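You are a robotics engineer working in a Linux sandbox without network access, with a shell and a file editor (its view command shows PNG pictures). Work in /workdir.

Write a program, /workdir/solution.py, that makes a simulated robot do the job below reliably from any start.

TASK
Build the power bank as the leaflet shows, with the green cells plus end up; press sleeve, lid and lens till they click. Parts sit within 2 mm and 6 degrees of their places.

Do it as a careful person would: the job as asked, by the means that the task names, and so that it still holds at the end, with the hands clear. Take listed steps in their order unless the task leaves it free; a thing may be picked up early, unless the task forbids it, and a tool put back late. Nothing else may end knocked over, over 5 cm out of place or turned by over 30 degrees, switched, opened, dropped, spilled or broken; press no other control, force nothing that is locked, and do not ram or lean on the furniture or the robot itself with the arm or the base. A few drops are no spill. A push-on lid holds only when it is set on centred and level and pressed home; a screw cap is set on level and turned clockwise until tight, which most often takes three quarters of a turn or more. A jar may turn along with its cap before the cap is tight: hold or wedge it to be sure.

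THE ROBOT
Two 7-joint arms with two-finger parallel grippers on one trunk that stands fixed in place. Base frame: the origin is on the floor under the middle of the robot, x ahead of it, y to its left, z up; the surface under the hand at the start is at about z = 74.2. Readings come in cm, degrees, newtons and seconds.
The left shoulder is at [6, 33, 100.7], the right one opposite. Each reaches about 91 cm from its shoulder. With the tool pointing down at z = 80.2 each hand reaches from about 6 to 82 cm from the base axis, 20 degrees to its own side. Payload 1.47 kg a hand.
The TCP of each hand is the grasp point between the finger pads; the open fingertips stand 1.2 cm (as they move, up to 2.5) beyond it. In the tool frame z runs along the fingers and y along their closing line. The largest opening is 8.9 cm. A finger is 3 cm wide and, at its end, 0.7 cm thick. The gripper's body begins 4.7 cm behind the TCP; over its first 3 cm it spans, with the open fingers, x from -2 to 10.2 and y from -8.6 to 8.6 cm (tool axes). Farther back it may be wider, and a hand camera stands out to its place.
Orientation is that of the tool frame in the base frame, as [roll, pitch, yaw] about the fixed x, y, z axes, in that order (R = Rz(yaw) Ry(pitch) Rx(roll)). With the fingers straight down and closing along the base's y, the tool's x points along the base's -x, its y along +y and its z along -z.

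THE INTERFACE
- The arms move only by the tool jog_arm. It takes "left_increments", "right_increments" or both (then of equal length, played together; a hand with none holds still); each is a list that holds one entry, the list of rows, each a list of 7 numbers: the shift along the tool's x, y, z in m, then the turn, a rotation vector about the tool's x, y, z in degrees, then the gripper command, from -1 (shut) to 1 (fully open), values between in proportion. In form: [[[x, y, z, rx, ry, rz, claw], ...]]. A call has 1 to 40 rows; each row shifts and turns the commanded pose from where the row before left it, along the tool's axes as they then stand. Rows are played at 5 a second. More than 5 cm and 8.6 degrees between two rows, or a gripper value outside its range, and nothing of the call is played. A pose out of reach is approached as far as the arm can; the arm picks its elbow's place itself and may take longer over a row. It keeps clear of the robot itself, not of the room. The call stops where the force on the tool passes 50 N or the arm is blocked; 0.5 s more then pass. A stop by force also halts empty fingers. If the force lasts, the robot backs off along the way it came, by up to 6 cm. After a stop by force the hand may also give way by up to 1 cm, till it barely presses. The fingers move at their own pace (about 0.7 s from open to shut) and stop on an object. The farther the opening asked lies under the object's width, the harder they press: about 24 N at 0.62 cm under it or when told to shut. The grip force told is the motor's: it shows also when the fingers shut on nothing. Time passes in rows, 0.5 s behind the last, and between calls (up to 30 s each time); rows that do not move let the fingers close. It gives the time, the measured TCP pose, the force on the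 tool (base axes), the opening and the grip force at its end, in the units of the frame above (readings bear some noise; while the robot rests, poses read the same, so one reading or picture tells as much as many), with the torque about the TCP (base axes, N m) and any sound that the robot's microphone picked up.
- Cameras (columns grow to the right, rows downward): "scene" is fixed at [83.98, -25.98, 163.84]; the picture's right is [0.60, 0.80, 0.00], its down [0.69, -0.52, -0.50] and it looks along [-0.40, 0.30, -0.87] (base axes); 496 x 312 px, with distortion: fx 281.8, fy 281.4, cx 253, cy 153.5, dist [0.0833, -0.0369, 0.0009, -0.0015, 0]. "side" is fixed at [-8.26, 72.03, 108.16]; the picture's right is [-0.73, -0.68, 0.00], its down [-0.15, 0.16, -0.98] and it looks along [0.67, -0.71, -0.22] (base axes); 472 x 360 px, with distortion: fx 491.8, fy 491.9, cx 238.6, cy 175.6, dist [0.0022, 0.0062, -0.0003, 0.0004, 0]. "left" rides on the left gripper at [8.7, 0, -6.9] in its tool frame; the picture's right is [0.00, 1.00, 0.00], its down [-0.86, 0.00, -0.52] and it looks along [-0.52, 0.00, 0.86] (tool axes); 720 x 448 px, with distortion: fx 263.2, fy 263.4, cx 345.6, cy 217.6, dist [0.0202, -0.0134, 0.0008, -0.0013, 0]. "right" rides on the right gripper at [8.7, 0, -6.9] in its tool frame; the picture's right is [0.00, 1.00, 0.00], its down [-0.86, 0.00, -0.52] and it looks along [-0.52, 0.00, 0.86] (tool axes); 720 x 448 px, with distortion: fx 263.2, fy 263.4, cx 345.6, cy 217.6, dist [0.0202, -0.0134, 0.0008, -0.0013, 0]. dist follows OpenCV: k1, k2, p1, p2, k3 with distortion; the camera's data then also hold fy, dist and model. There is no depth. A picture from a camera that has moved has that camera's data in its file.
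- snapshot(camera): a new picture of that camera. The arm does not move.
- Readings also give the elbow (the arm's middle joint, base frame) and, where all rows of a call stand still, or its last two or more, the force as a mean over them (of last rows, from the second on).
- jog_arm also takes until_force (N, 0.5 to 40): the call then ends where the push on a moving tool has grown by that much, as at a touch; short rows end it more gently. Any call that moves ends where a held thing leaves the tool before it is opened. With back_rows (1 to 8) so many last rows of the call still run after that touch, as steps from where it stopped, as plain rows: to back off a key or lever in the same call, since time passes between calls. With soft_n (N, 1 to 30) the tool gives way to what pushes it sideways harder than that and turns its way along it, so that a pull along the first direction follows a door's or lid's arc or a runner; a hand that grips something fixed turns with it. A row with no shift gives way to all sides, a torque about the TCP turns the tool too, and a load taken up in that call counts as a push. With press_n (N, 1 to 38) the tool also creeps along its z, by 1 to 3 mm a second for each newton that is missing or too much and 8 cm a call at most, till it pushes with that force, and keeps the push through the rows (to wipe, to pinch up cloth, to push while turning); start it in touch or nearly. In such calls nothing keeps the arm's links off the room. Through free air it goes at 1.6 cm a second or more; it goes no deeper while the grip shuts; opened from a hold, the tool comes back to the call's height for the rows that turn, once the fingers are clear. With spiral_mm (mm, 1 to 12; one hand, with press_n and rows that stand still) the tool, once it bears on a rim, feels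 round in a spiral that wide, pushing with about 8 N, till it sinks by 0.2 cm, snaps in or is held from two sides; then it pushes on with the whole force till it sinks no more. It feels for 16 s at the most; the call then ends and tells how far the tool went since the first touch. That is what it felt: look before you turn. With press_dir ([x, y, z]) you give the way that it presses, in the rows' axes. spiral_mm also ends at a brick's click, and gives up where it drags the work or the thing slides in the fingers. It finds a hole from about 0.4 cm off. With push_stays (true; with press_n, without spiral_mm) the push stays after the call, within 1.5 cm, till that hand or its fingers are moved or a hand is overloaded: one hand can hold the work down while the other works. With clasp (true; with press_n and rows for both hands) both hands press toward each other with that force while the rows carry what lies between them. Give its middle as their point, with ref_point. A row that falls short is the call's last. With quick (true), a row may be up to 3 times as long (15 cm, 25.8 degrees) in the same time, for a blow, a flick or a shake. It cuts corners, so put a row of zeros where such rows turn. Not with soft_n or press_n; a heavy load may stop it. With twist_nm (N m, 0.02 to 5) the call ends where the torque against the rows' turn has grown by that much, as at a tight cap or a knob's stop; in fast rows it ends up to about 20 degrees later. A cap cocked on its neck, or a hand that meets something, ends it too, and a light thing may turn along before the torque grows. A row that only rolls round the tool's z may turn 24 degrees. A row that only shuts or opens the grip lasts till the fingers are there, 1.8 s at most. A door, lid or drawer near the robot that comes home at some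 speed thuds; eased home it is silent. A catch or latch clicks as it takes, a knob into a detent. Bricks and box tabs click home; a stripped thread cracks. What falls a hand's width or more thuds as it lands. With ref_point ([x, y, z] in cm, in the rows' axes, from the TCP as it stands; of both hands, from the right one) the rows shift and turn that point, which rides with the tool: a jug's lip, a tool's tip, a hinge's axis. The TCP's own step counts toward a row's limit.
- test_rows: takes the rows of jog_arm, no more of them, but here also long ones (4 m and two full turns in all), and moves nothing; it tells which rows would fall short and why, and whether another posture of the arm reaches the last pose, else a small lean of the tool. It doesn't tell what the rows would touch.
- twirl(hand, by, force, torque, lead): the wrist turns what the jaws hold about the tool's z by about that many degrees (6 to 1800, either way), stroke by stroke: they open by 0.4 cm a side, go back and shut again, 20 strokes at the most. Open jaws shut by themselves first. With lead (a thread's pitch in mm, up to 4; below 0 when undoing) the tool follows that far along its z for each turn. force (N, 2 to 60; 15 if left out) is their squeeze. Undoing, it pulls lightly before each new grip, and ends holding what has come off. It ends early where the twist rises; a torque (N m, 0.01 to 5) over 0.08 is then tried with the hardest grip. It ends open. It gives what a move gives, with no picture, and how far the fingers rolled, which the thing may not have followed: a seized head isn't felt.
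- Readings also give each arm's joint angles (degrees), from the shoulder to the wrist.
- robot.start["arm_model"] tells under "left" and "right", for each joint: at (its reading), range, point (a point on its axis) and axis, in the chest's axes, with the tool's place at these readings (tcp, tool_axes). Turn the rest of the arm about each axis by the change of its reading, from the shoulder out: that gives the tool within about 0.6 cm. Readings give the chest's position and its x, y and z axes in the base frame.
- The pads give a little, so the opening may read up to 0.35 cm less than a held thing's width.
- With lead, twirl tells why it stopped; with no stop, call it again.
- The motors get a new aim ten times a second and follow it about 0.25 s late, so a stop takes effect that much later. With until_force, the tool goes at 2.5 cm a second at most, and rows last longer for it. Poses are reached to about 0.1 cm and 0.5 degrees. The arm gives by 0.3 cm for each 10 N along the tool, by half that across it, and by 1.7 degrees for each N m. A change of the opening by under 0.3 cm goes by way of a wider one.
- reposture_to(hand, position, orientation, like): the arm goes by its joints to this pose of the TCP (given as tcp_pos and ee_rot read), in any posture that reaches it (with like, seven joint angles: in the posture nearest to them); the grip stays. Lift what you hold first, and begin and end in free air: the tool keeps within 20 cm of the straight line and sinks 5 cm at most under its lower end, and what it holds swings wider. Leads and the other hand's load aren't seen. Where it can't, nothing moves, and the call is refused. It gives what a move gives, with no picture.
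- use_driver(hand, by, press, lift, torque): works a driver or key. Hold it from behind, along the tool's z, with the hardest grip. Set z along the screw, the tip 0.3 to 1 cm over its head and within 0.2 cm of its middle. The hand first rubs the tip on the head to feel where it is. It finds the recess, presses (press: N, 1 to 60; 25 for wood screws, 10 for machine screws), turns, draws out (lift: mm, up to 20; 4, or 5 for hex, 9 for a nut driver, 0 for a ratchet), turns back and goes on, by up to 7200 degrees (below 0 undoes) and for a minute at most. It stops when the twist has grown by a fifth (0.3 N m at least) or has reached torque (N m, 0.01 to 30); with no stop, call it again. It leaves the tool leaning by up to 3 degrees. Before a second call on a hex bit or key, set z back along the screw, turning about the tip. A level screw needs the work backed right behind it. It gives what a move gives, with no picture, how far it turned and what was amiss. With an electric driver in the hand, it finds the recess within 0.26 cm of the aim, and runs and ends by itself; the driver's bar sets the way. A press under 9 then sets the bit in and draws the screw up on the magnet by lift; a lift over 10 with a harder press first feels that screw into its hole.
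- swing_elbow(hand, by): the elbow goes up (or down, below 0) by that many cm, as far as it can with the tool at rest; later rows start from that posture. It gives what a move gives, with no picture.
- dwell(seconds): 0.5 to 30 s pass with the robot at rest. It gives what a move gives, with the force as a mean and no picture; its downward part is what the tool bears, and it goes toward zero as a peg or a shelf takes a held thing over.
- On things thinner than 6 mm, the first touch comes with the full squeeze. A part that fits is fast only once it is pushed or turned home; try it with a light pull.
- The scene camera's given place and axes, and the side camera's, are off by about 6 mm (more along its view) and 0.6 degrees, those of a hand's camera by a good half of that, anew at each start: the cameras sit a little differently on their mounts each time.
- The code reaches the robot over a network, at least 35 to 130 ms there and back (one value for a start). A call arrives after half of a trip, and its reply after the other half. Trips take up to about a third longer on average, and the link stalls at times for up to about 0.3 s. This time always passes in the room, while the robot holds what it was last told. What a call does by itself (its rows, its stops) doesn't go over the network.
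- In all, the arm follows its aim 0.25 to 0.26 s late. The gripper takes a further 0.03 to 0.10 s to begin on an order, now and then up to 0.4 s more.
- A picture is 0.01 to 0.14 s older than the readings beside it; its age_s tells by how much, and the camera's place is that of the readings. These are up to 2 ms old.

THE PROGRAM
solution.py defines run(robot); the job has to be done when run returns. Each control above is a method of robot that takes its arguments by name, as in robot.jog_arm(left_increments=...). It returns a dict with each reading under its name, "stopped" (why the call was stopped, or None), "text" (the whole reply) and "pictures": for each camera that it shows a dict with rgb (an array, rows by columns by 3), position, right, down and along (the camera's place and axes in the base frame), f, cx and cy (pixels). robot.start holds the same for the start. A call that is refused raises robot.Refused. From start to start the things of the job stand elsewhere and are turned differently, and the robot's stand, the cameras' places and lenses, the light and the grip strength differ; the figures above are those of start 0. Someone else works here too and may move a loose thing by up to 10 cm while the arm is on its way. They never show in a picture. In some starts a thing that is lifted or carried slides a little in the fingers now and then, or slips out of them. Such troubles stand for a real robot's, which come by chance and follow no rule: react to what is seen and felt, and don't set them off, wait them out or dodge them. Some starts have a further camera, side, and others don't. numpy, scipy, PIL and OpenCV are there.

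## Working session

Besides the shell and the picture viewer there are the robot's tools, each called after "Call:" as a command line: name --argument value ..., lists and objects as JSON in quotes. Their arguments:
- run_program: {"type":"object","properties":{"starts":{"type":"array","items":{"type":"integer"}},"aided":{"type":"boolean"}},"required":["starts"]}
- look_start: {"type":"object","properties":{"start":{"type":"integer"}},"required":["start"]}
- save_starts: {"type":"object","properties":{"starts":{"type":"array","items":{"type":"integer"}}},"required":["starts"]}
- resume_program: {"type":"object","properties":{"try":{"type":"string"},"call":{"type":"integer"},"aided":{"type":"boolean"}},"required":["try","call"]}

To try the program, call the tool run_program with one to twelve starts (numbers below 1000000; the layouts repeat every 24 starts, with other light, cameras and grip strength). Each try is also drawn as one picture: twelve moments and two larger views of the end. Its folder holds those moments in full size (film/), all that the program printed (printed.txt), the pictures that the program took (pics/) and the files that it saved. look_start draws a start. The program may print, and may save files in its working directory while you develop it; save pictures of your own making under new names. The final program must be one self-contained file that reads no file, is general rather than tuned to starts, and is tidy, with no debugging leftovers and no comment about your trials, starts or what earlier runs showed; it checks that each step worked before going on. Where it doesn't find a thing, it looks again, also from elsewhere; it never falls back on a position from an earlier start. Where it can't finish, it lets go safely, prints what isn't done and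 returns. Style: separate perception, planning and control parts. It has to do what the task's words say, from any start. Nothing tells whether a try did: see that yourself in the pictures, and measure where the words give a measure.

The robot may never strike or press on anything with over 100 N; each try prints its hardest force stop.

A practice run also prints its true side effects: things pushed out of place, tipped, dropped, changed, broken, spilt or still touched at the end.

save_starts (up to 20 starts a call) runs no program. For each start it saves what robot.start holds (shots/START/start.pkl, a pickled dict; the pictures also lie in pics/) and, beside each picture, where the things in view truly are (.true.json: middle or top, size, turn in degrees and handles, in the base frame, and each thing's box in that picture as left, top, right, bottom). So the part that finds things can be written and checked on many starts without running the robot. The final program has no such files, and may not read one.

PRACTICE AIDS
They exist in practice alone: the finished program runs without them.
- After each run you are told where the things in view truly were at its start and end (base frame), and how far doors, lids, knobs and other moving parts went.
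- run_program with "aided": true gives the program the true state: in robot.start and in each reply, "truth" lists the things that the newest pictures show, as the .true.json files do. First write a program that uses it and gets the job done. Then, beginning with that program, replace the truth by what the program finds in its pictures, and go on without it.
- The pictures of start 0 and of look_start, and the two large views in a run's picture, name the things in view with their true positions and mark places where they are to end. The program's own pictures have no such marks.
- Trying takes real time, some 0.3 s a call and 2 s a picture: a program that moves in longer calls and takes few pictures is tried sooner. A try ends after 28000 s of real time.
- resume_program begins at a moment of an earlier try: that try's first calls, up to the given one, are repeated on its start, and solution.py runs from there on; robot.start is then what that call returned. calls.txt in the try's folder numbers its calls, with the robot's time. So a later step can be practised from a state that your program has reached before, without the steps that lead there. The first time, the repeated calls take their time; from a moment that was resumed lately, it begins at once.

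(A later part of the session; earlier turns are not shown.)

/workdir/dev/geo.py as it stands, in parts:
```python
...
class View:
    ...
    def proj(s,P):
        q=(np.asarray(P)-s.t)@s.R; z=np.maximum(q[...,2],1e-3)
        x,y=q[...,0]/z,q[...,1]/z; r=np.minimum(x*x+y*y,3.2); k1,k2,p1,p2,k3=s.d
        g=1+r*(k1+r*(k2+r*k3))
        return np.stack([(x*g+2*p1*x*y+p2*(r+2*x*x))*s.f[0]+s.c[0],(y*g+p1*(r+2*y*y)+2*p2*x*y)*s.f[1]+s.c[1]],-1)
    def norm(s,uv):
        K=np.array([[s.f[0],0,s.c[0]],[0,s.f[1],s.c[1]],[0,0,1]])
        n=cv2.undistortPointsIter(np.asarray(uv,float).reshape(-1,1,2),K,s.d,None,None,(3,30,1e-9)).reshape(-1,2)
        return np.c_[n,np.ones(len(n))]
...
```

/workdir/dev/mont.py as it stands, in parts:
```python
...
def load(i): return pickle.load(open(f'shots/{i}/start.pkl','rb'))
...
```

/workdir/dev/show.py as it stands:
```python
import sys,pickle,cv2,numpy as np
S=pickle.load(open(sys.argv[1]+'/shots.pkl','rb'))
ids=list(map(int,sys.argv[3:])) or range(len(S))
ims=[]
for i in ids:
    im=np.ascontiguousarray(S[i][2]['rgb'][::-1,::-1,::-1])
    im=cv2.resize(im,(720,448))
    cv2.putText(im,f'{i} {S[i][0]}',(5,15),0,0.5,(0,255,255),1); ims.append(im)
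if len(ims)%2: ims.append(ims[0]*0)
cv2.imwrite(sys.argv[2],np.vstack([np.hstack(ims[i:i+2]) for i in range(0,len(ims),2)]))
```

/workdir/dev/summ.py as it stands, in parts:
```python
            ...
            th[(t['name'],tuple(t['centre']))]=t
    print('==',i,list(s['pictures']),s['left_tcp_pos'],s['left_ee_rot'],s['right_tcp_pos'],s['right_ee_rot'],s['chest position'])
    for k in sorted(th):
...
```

View /workdir/dev/m.png

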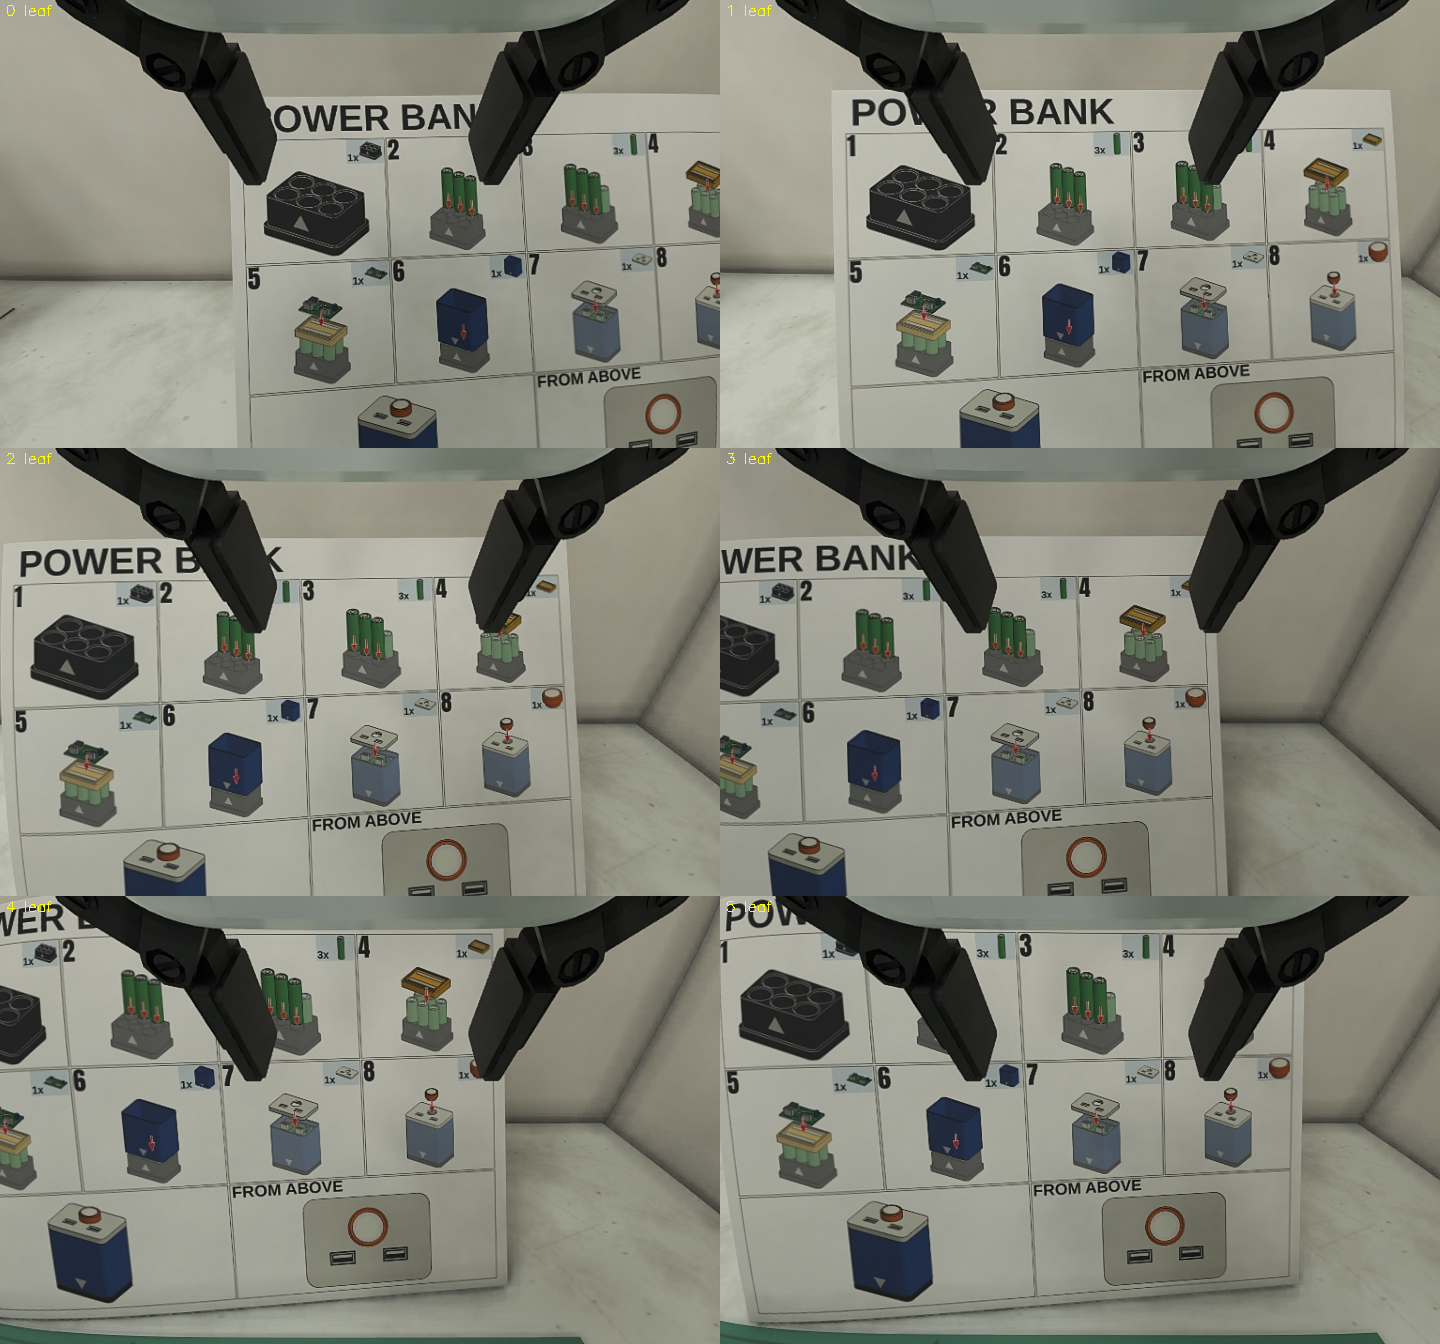

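```bash
cd /workdir && python3 dev/show.py runs/004_start0 dev/m.png 8 11 13 15 17 19 && python3 dev/show.py runs/012_start0 dev/m2.png 0 1 2 3 5 6
```

```text
(no output)
```

View /workdir/dev/m.png

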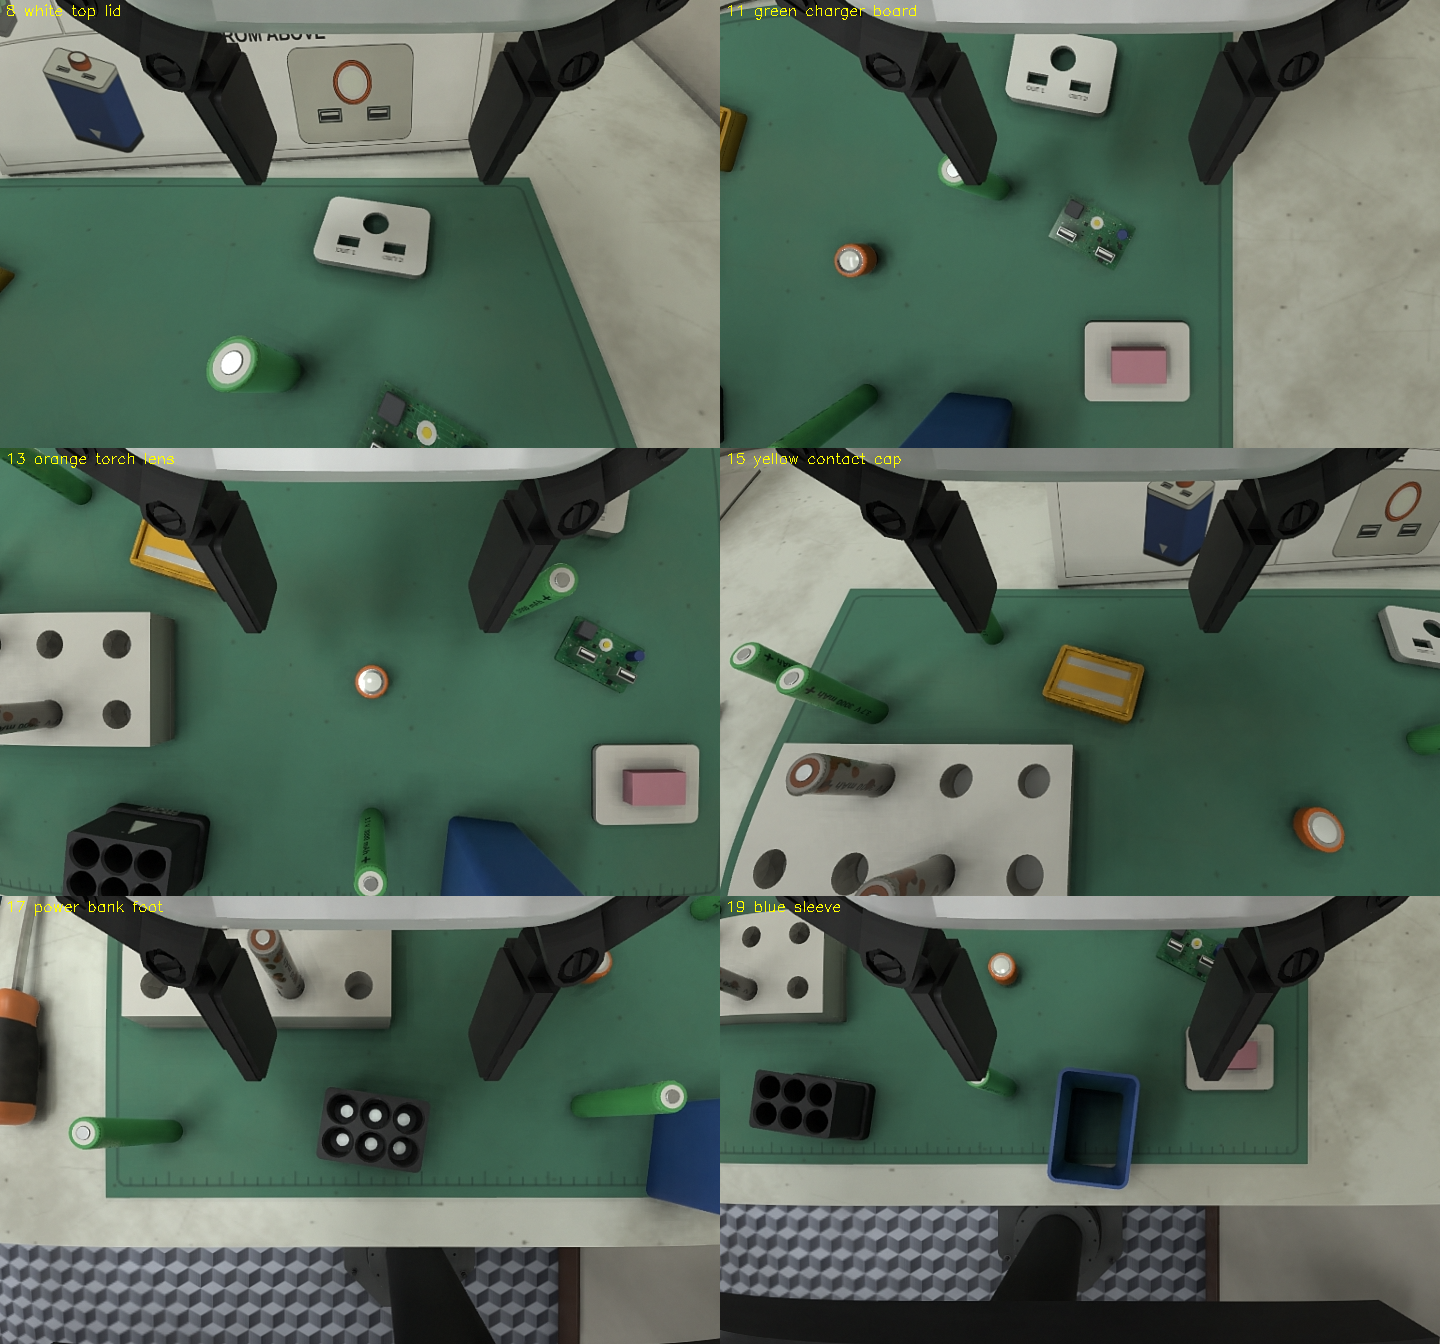

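View /workdir/dev/m2.png

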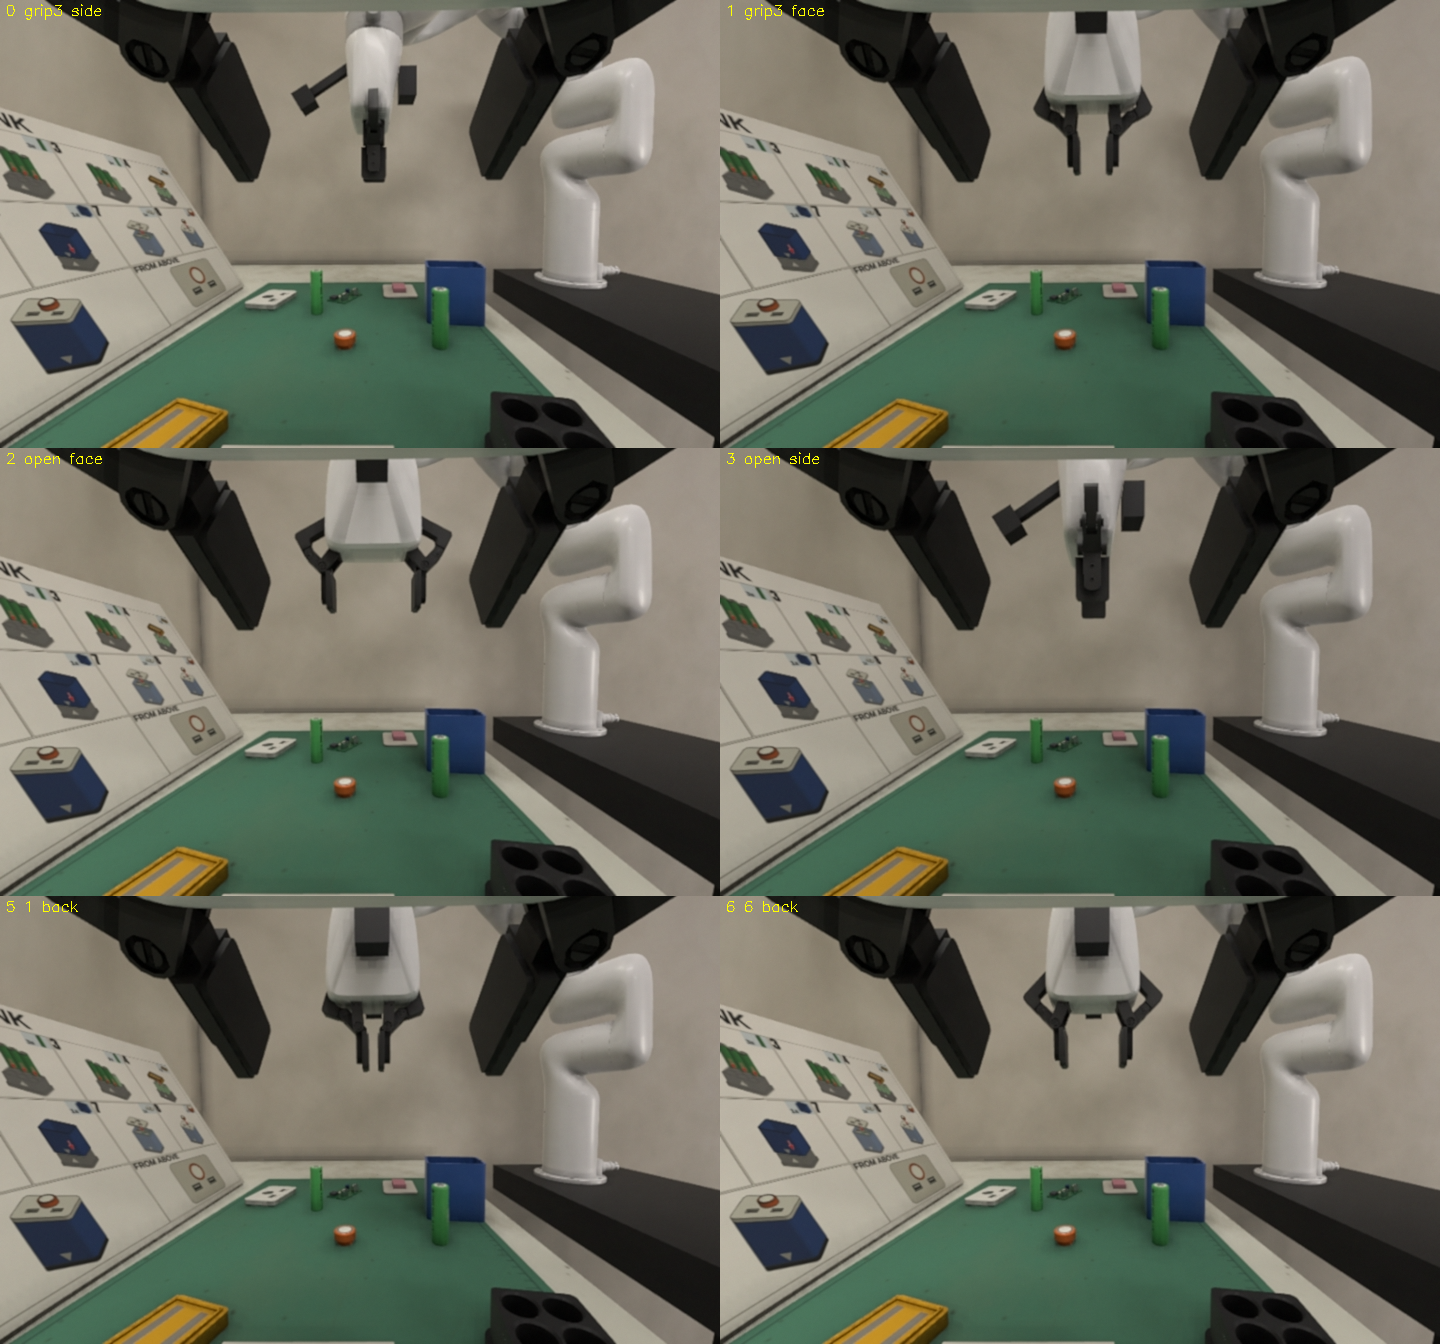

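```bash
cd /workdir && cat > dev/gmeas.py <<'E'
import sys; sys.path.insert(0,'dev')
from geo import *
S=pickle.load(open('runs/012_start0/shots.pkl','rb'))
ims=[]
for i,ax in ((0,0),(1,1),(2,1),(5,1),(6,1),(3,0)):
    v=View(S[i][2]); r=S[i][3]
    p=np.array(r['right_tcp_pos']); R=Rot.from_euler('xyz',r['right_ee_rot'],degrees=True).as_matrix()
    res=0.05
    A,Z=np.meshgrid(np.arange(-12,12,res),np.arange(-18,4,res))
    P=p+A[...,None]*R[:,ax]+Z[...,None]*R[:,2]
    uv=v.proj(P).astype(np.float32)
    im=cv2.remap(v.rgb,uv[...,0],uv[...,1],cv2.INTER_CUBIC)
    for a in range(-12,12,2):
        for z in range(-18,4,2):
            cv2.drawMarker(im,(int((a+12)/res),int((z+18)/res)),(255,0,255),0,5 if a or z else 15,1)
    cv2.putText(im,'%s w=%.1f'%('xy'[ax],r['right_gripper_width']),(5,15),0,0.5,(255,255,0),1)
    ims.append(im)
cv2.imwrite('dev/m.png',np.vstack([np.hstack(ims[i:i+3]) for i in (0,3)])[:,:,::-1])
E
python3 dev/gmeas.py
```

```text
(no output)
```

View /workdir/dev/m.png

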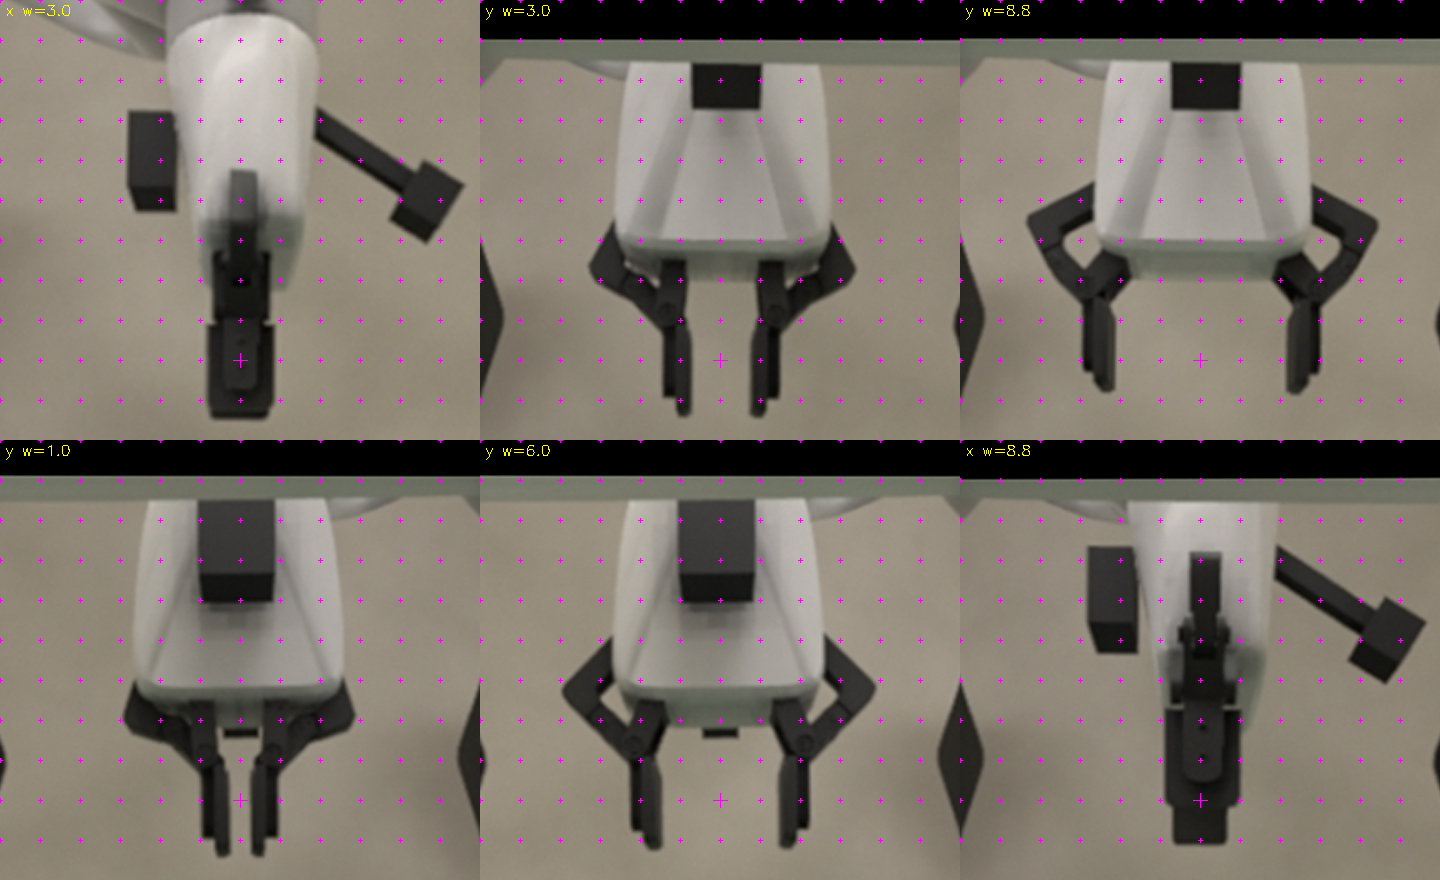

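```bash
cd /workdir && ls runs/004_start0 runs/004_start0/pics | head -30; cat runs/004_start0/pics/$(ls runs/004_start0/pics | grep json | tail -1); echo; head -c 1200 runs/004_start0/calls.txt; du -sh runs; df -h . | tail -1; python3 - <<'E'
import cv2,numpy as np
ims=[cv2.imread(f'shots/{i}/pics/000_scene.png') for i in range(24)]
ims=[cv2.resize(i,(400,252)) for i in ims]
for i,m in enumerate(ims): cv2.putText(m,str(i),(5,20),0,0.7,(0,255,255),2)
cv2.imwrite('dev/m.png',np.vstack([np.hstack(ims[i:i+4]) for i in range(0,24,4)]))
E
```

```text
runs/004_start0:
calls.txt
film
film.png
pics
printed.txt
shots.pkl
solution.py

runs/004_start0/pics:
000_left.json
000_left.png
000_right.json
000_right.png
000_scene.json
000_scene.png
000_side.json
000_side.png
006_right.json
006_right.png
008_right.json
008_right.png
010_right.json
010_right.png
012_right.json
012_right.png
015_right.json
015_right.png
017_right.json
017_right.png
{"position": [36.97, -12.32, 98.88], "right": [0.0034, 1.0, 0.001], "down": [1.0, -0.0034, -0.0041], "along": [-0.0041, 0.001, -1.0], "f": 263.2, "cx": 345.6, "cy": 217.6, "fy": 263.4, "dist": [0.0202, -0.0134, 0.0008, -0.0013, 0], "model": "radial", "age_s": 0.073}
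1 1.4 s jog_arm
2 3.0 s jog_arm
3 4.7 s jog_arm
4 7.1 s jog_arm
5 7.1 s snapshot
6 8.3 s jog_arm
7 8.4 s snapshot
8 10.3 s jog_arm
9 10.4 s snapshot
10 11.5 s jog_arm
11 11.6 s snapshot
12 12.7 s jog_arm
13 12.8 s snapshot
14 13.8 s jog_arm
15 13.8 s snapshot
16 15.0 s jog_arm
17 15.1 s snapshot
18 16.1 s jog_arm
19 16.2 s snapshot
20 17.9 s jog_arm
21 19.5 s jog_arm
22 20.7 s jog_arm
23 22.8 s jog_arm
24 24.1 s jog_arm
25 24.2 s snapshot
26 25.6 s jog_arm
27 26.4 s jog_arm
28 27.2 s jog_arm
29 27.2 s snapshot
30 29.6 s jog_arm
31 31.8 s jog_arm
32 33.1 s jog_arm
33 33.2 s snapshot
34 35.5 s jog_arm
35 36.4 s jog_arm
36 37.6 s jog_arm
37 37.7 s snapshot
38 39.2 s jog_arm
39 41.5 s jog_arm
40 43.5 s jog_arm
41 43.5 s snapshot
42 45.2 s jog_arm
43 46.4 s jog_arm
44 47.7 s jog_arm
45 47.8 s snapshot
46 49.2 s jog_arm
47 50.8 s jog_arm
48 51.8 s jog_arm
49 51.8 s snapshot
50 52.9 s jog_arm
51 53.9 s jog_arm
52 54.7 s jog_arm
53 54.7 s snapshot
54 55.9 s jog_arm
55 57.8 s jog_arm
56 58.9 s jog_arm
57 59.0 s snapshot
58 60.5 s jog_arm
59 61.4 s jog_arm
60 62.5 s jog_arm
61 62.6 s snapshot
62 64.0 s jog_arm
63 66.0 s jog_arm
64 66.8 s jog_arm
65 66.8 s snapshot
66 68.4 s jog_arm
67 69.1 s243M	runs
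/dev/vda        252G  1.7G   80G   3% /
```

View /workdir/dev/m.png

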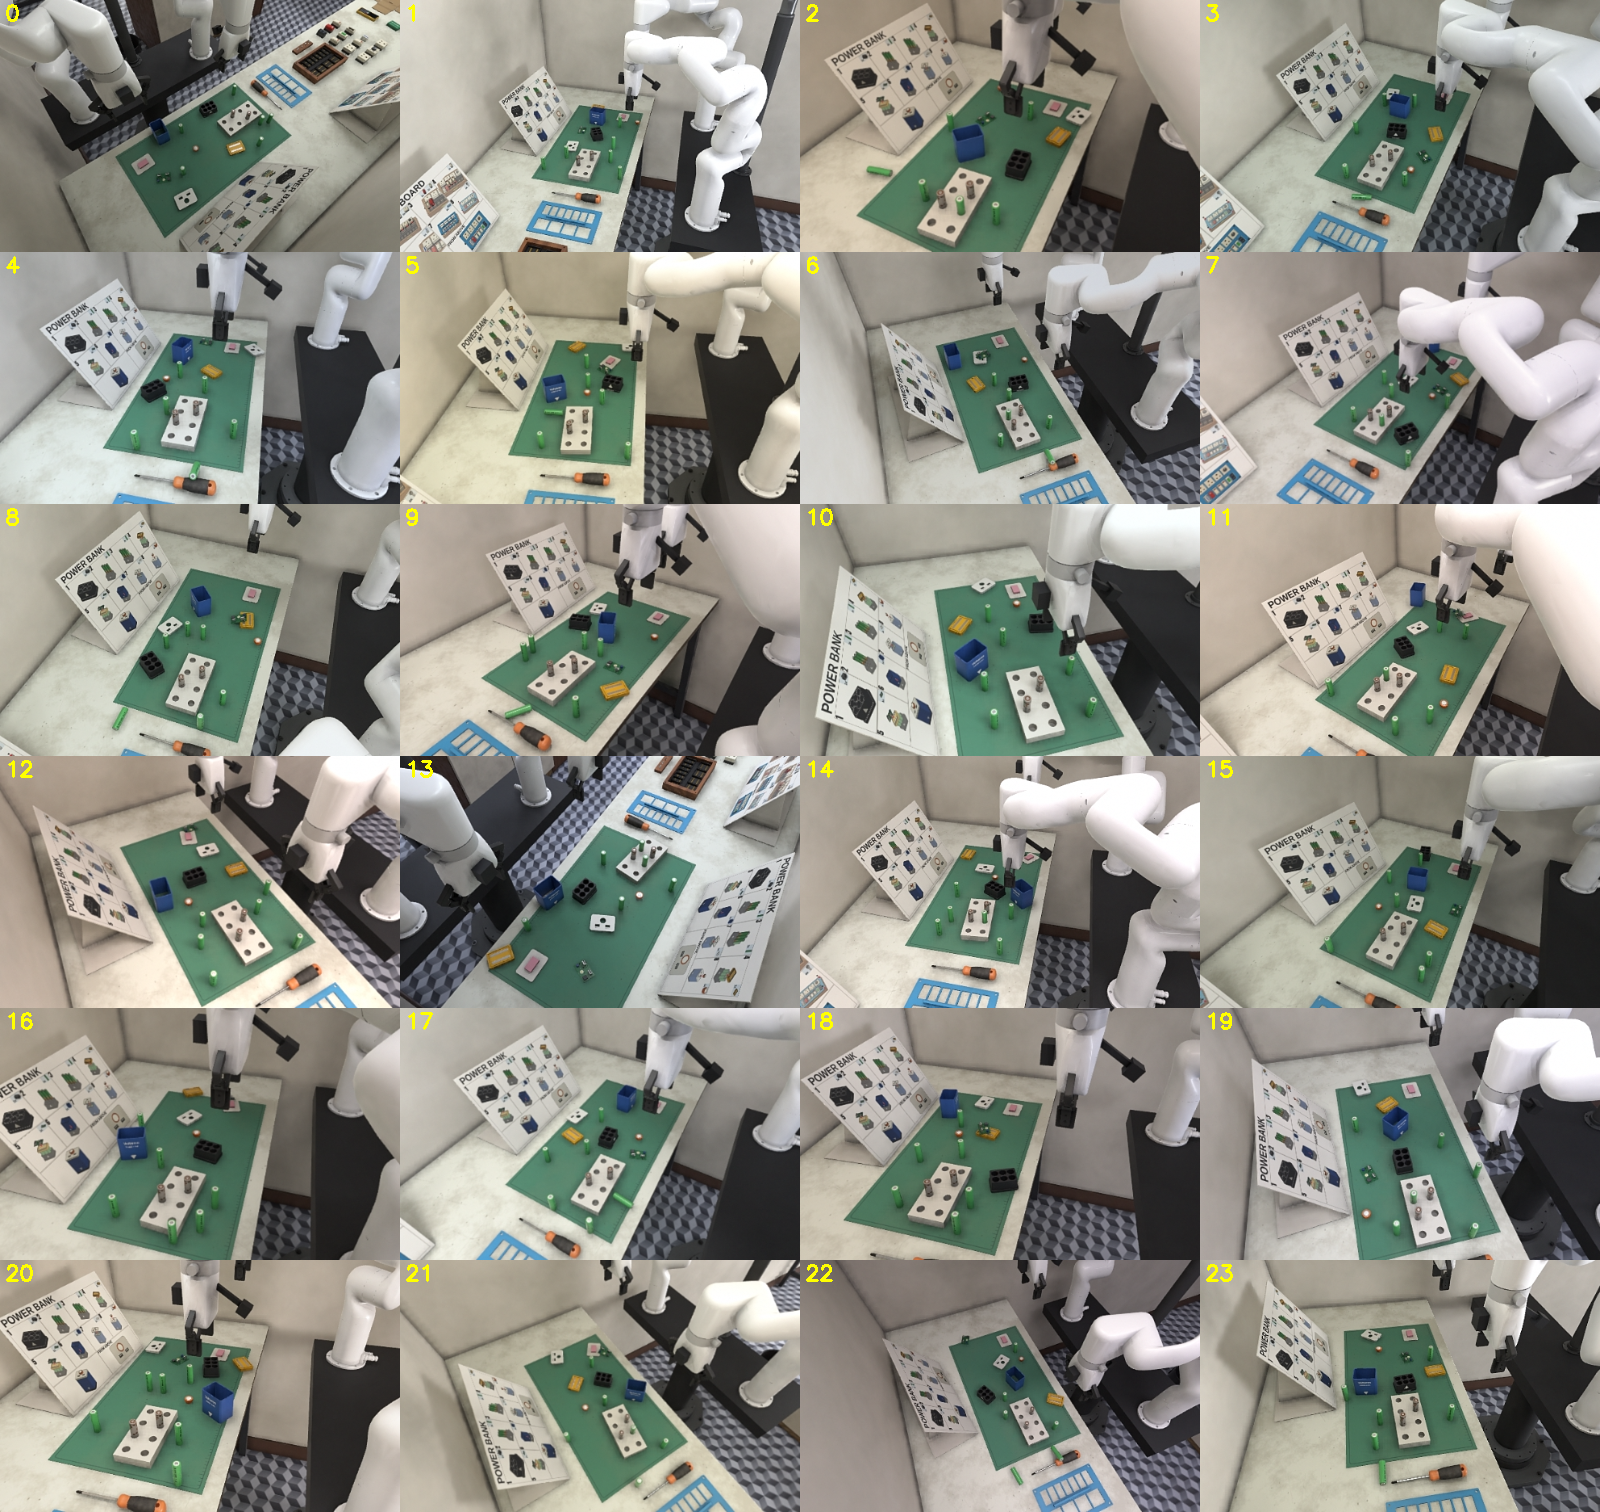

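```bash
mkdir -p /workdir/src && cd /workdir && cat > src/a_base.py <<'E'
"""Builds the power bank of the leaflet: foot, six green cells, cap, board, sleeve, lid, lens.

The file has five parts: geometry, the shapes of the things, perception, planning and control.
Lengths are in cm and angles in degrees. A pose is a 4 x 4 matrix, in the base frame unless
its name says otherwise. A part's own frame lies in the middle of its underside, with x along
its long side and its front towards -y.
"""
import itertools
from dataclasses import dataclass, field

import cv2
import numpy as np
from scipy import ndimage
from scipy.optimize import least_squares
from scipy.spatial.transform import Rotation

# ======================================================================================
# Geometry
# ======================================================================================

GROUND = 74.2
X, Y, Z = np.eye(3)


def shift(x=0.0, y=0.0, z=0.0):
    pose = np.eye(4)
    pose[:3, 3] = x, y, z
    return pose


def turn(axis, degrees):
    pose = np.eye(4)
    pose[:3, :3] = Rotation.from_rotvec(np.multiply(axis, degrees), degrees=True).as_matrix()
    return pose


def motion(steps):
    """The poses for rows of three shifts and a rotation vector in degrees."""
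    steps = np.asarray(steps, float)
    poses = np.zeros(steps.shape[:-1] + (4, 4))
    poses[..., :3, :3] = Rotation.from_rotvec(steps[..., 3:], degrees=True).as_matrix()
    poses[..., :3, 3] = steps[..., :3]
    poses[..., 3, 3] = 1
    return poses


def step_of(pose):
    """The inverse of motion() for one pose."""
    return np.r_[pose[:3, 3], Rotation.from_matrix(pose[:3, :3]).as_rotvec(degrees=True)]


def inverse(pose):
    return np.linalg.inv(pose)


def place(pose, points):
    """Points of the pose's frame in the outer frame; many poses give many sets of points."""
    return np.asarray(points) @ np.swapaxes(pose[..., :3, :3], -1, -2) + \
        (pose[..., None, :3, 3] if pose.ndim > 2 else pose[:3, 3])


def unit(vectors):
    vectors = np.asarray(vectors, float)
    return vectors / np.maximum(np.linalg.norm(vectors, axis=-1, keepdims=True), 1e-9)


def wrap(degrees):
    return (degrees + 180) % 360 - 180


def yaw_of(pose):
    return np.degrees(np.arctan2(pose[1, 0], pose[0, 0]))


def tilt_of(pose):
    return np.degrees(np.arccos(np.clip(pose[2, 2], -1, 1)))


def apart(a, b):
    """The distance of two poses as seen from above."""
    return float(np.linalg.norm(a[:2, 3] - b[:2, 3]))


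def standing(x, y, z, yaw=0.0):
    return shift(x, y, z) @ turn(Z, yaw)


def pointing_down(x, y, z, yaw, pitch=0.0, roll=0.0):
    """A tool pose. At yaw 0 the camera is on the robot's side; pitch lowers the camera."""
    return standing(x, y, z, yaw) @ turn(Y, -pitch) @ turn(X, roll) @ np.diag([-1.0, 1, -1, 1])


def grid(*axes):
    return np.stack(np.meshgrid(*axes, indexing="ij"), -1)


def ramp(values, zero, one):
    return np.clip((values - zero) / (one - zero), 0, 1)

E
cat > dev/kin1.py <<'E'

class Kinematics:
    """One arm's joints, solved for the posture that keeps the elbow over the line of reach."""

    CALM = np.array([0, 0, 1.0, 0, 0.15, 0, 0])

    def __init__(self, model, chest):
        self.rest = np.array(model["at"], float)
        self.limits = np.array(model["range"], float) + [4, -4]
        self.limits[3, 1] = 152
        self.points = place(chest, model["point"])
        self.axes = unit(model["axis"]) @ chest[:3, :3].T
        self.tool = chest @ shift(*model["tcp"])
        self.tool[:3, :3] = chest[:3, :3] @ Rotation.from_matrix(
            np.transpose(model["tool_axes"])).as_matrix()

    def forward(self, joints):
        """The tool's pose, and a point and the direction of each joint's axis."""
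        turns = Rotation.from_rotvec(self.axes * np.radians(joints - self.rest)[:, None])
        rotation, offset, points, axes = np.eye(3), np.zeros(3), [], []
        for point, axis, turned in zip(self.points, self.axes, turns.as_matrix()):
            points.append(rotation @ point + offset)
            axes.append(rotation @ axis)
            offset = offset + rotation @ (point - turned @ point)
            rotation = rotation @ turned
        moved = shift(*offset)
        moved[:3, :3] = rotation
        return moved @ self.tool, np.array(points), np.array(axes)

    def solve(self, goal):
        """Joint angles for a tool pose, or None where the arm does not reach it."""
        wrist = goal[:3, 3] - 22 * goal[:3, 2] - self.points[0]
        if np.linalg.norm(wrist) > 76:
            return None
        bearing = np.degrees(np.arctan2(wrist[1], wrist[0]))
        joints = np.array([bearing, 20, 0, 100, 0, 70, 0.0])
        seen = self.forward(joints)[0][:3, :3].T @ goal[:3, :3]
        joints[6] = np.degrees(np.arctan2(seen[1, 0] - seen[0, 1], seen[0, 0] + seen[1, 1]))
        for round_ in range(40):
            tool, points, axes = self.forward(joints)
            error = np.r_[(goal[:3, 3] - tool[:3, 3]) / 30,
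                          Rotation.from_matrix(goal[:3, :3] @ tool[:3, :3].T).as_rotvec()]
            if round_ > 8 and np.linalg.norm(error) < 1e-3:
                joints[6] = wrap(joints[6])
                within = (joints > self.limits[:, 0]) & (joints < self.limits[:, 1])
                return joints if within.all() else None
            jacobian = np.r_[np.cross(axes, tool[:3, 3] - points).T / 30, axes.T]
            undo = jacobian.T @ np.linalg.inv(jacobian @ jacobian.T + 1e-4 * np.eye(6))
            calm = -self.CALM * np.radians(joints) * (round_ < 12)
            change = undo @ (error - jacobian @ calm) + calm
            joints += np.degrees(change) * min(1, 0.5 / max(np.abs(change).max(), 1e-9))
        return None

E
cat > dev/rec.py <<'E'

import pickle as _pk
class Recorder:
    def __init__(s, robot):
        s._r=robot; s.Refused=robot.Refused; s.start=robot.start; s._f=open('log.pkl','wb'); s.n=0; s.truth=robot.start.get('truth'); s._put('start',{},robot.start)
    def _put(s,name,k,r):
        if isinstance(r,dict):
            r=dict(r); r['pictures']={c:{**p,'rgb':cv2.imencode('.png',p['rgb'],[cv2.IMWRITE_PNG_COMPRESSION,1])[1]} for c,p in r.get('pictures',{}).items()}
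        _pk.dump((name,k,r),s._f); s._f.flush()
    def __getattr__(s,name):
        def call(**k):
            s.n+=1
            try: r=getattr(s._r,name)(**k)
            except s.Refused as e:
                s._put(name,k,str(e)); raise
            if r.get('truth'): s.truth=r['truth']
            s._put(name,k,r); return r
        return call
E
cat > dev/collect.py <<'E'

SURVEY = {
 "right": [(36,-22,-25,0,0),(50,-26,-80,-10,0),(64,-26,-20,0,0),(62,-20,-140,0,0),(52,-22,-200,-15,0),(46,-18,-270,-15,0),(64,-6,-310,0,0),(58,-4,-230,-20,0),(46,-2,-130,-15,0),(38,-4,-20,15,0)],
}
SURVEY["left"]=[(x,-y+(6 if y<-10 else 8),-a,p,r) for x,y,a,p,r in SURVEY["right"]]
def run(robot):
    robot=Recorder(robot)
    s=robot.start
    chest=shift(*s['chest position']); chest[:3,:3]=np.transpose(s['chest axes'])
    K={h:Kinematics(s['arm_model'][h],chest) for h in ('left','right')}
    def go(h,T):
        q=K[h].solve(T)
        if q is None: print('noik',h,T[:3,3]); return False
        try:
            r=robot.reposture_to(hand=h,position=T[:3,3].tolist(),orientation=Rotation.from_matrix(T[:3,:3]).as_euler('xyz',degrees=True).tolist(),like=q.tolist())
        except robot.Refused as e:
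            print('refused',h,T[:3,3],e); return False
        d=np.abs(np.array(r[h+'_joint angles'])-q).max()
        if r['stopped'] or d>8: print('STOP',h,T[:3,3],r['stopped'],d)
        return True
    park={'right':pointing_down(34,-26,106,-30),'left':pointing_down(34,42,106,30)}
    go('right',park['right']); go('left',park['left'])
    things={}
    for h in ('right','left'):
        for x,y,a,p,r in SURVEY[h]:
            if go(h,pointing_down(x,y,96,a,p,r)):
                for t in robot.snapshot(camera=h)['truth']:
                    things[(t['name'],round(t['centre'][0]),round(t['centre'][1]))]=t
        go(h,park[h])
    for h in ('right','left'):
        for t in things.values():
            if not any(k in t['name'] for k in ('green','lens','foot','lid','cap','sleeve')): continue
            x,y,_=t['centre']
            if (y<3)!=(h=='right'): continue
            sg=1 if h=='left' else -1
            az=np.degrees(np.arctan2(y-33*sg,x-6))
            for pitch in (0,15,30):
                T=pointing_down(x,y,92,az+sg*25,pitch); T[:3,3]-=T[:3,2]*pitch*0.15
                if K[h].solve(T) is not None: break
            if go(h,T): robot.snapshot(camera=h)
        go(h,park[h])
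E
cat src/a_base.py dev/kin1.py dev/rec.py dev/collect.py > solution.py
python3 - <<'E'
import sys,pickle,time; sys.path.insert(0,'.')
import solution as S, numpy as np
np.set_printoptions(precision=1,suppress=True,linewidth=150)
s=pickle.load(open('shots/0/start.pkl','rb'))
chest=S.shift(*s['chest position']); chest[:3,:3]=np.transpose(s['chest axes'])
for h in ('right','left'):
    K=S.Kinematics(s['arm_model'][h],chest)
    for x,y,a,p,r in S.SURVEY[h]:
        t=time.time(); q=K.solve(S.pointing_down(x,y,96,a,p,r)); print(h,x,y,a,p,q, None if q is None else K.forward(q)[1][3],round(time.time()-t,3))
for x in (70,74,76,78,80,82):
  for z in (77,84,92):
    print(x,z,[ (None if (q:=K.solve(S.pointing_down(x,10,z,20,p))) is None else round(q[3])) for p in (0,10,20,30,45)])
E
```

```text
right 36 -22 -25 0 [  20.1  -29.4    0.   145.5   -0.    63.9 -134.9] [ -3.2 -36.4 128.8] 0.003
right 50 -26 -80 -10 [   4.5   -3.4   -0.1  122.2   11.2   62.7 -100.9] [  9.5 -32.7 130.2] 0.003
right 64 -26 -20 0 [   6.9   22.6   -0.    88.5   -0.    69.  -153.1] [ 22.  -31.1 125.7] 0.003
right 62 -20 -140 0 [ 13.1  20.6  -0.   91.3  -0.   68.1 -26.9] [ 20.8 -29.5 126.3] 0.002
right 52 -22 -200 -15 [ 16.4  -6.9   0.3 129.6 -12.4  45.9  44.4] [  7.6 -32.5 130.4] 0.002
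right 46 -18 -270 -15 [ 27.2  -2.4   0.1 120.5 -14.2  69.5 123.2] [  9.5 -31.2 130.2] 0.003
right 64 -6 -310 0 [ 25.   35.5  -0.   68.6  -0.   75.9 155. ] [ 25.3 -24.  121.5] 0.003
right 58 -4 -230 -20 [ 37.3  23.4  -1.3  89.5 -21.1  67.2  94.3] [ 19.1 -23.1 125.5] 0.002
right 46 -2 -130 -15 [ 36.7  -2.2  -0.  125.3   5.1  42.4 -16.7] [  9.3 -30.5 130.2] 0.002
right 38 -4 -20 15 [  47.7  -10.6    0.6  131.7  -17.1   54.5 -102.3] [  5.8 -33.1 130.5] 0.003
left 36 28 25 0 [   9.   -32.9    0.4  147.9    0.3   65.  -145.8] [ -5.4  34.8 128.2] 0.003
left 50 32 80 -10 [  -2.8   -3.4   -0.5  121.9   10.8   64.2 -108.2] [  9.5  33.2 130.3] 0.002
left 64 32 20 0 [   1.    21.7   -0.    89.8    0.    68.6 -159. ] [ 21.7  32.7 126. ] 0.002
left 62 26 140 0 [  7.   18.5   0.1  94.3  -0.   67.2 -32.9] [ 20.2  31.2 126.8] 0.002
left 52 28 200 -15 [  8.3  -9.5   0.5 132.6 -10.2  44.1  35.3] [  6.3  32.9 130.5] 0.004
left 46 24 270 -15 [ 16.2  -7.1   3.7 125.9 -14.8  67.1 116.3] [  7.4  32.2 130.4] 0.003
left 64 14 310 0 [ 18.   28.2   0.2  80.   -0.1  71.8 148.2] [ 23.6  27.3 124. ] 0.002
left 58 12 230 -20 [ 29.4  14.7  -0.4 102.1 -22.4  61.2  89.6] [ 16.9  26.9 127.7] 0.002
left 46 10 130 -15 [ 28.  -10.2  -0.1 133.6   8.2  43.  -27.4] [  6.   33.  130.5] 0.003
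left 38 12 20 15 [  35.2  -22.     4.   142.5  -14.3   52.5 -112.8] [  0.8  36.2 129.8] 0.003
70 77 [66, 79, 88, 94, 96]
70 84 [63, 78, 88, 95, 99]
70 92 [54, 72, 84, 93, 100]
74 77 [40, 63, 75, 83, 87]
74 84 [32, 61, 75, 84, 90]
74 92 [None, 53, 70, 81, 90]
76 77 [None, 52, 68, 77, 82]
76 84 [None, 49, 67, 78, 85]
76 92 [None, 35, 61, 75, 85]
78 77 [None, 31, 58, 69, 76]
78 84 [None, None, 57, 70, 79]
78 92 [None, None, 50, 67, 79]
80 77 [None, None, 45, 61, 70]
80 84 [None, None, 44, 62, 73]
80 92 [None, None, 26, 58, 73]
82 77 [None, None, None, 49, 63]
82 84 [None, None, None, 51, 66]
82 92 [None, None, None, 45, 66]
```

```bash
cd /workdir && python3 - <<'E'
s=open('dev/kin1.py').read()
s=s.replace("self.limits[3, 1] = 152","self.limits[3, 0] = 32")
s=s.replace("joints = np.array([bearing, 20, 0, 100, 0, 70, 0.0])","joints = np.array([bearing * self.axes[0, 2], 20, 0, 100, 0, 70, 0.0])")
s=s.replace("""        joints[6] = np.degrees(np.arctan2(seen[1, 0] - seen[0, 1], seen[0, 0] + seen[1, 1]))
""","""        roll = np.degrees(np.arctan2(seen[1, 0] - seen[0, 1], seen[0, 0] + seen[1, 1]))
        joints[6] = roll * (self.axes[6] @ self.tool[:3, 2])
""")
open('dev/kin1.py','w').write(s)
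E
cat src/a_base.py dev/kin1.py dev/rec.py dev/collect.py > solution.py
python3 - <<'E'
import sys,pickle,time; sys.path.insert(0,'.')
import solution as S, numpy as np
np.set_printoptions(precision=1,suppress=True,linewidth=150)
s=pickle.load(open('shots/0/start.pkl','rb'))
chest=S.shift(*s['chest position']); chest[:3,:3]=np.transpose(s['chest axes'])
for h in ('right','left'):
    K=S.Kinematics(s['arm_model'][h],chest)
    print([None if (q:=K.solve(S.pointing_down(x,y,96,a,p,r))) is None else round(q[6]) for x,y,a,p,r in S.SURVEY[h]])
print(K.solve(S.pointing_down(34,42,106,30)))
E
```

```text
[-135, -101, -153, -27, 44, 123, 155, 94, -17, -102]
[-146, -108, -159, -33, 35, 117, 148, 89, -27, -112]
[ -17.8  -36.4   -0.   133.8    0.    82.6 -167.8]
```

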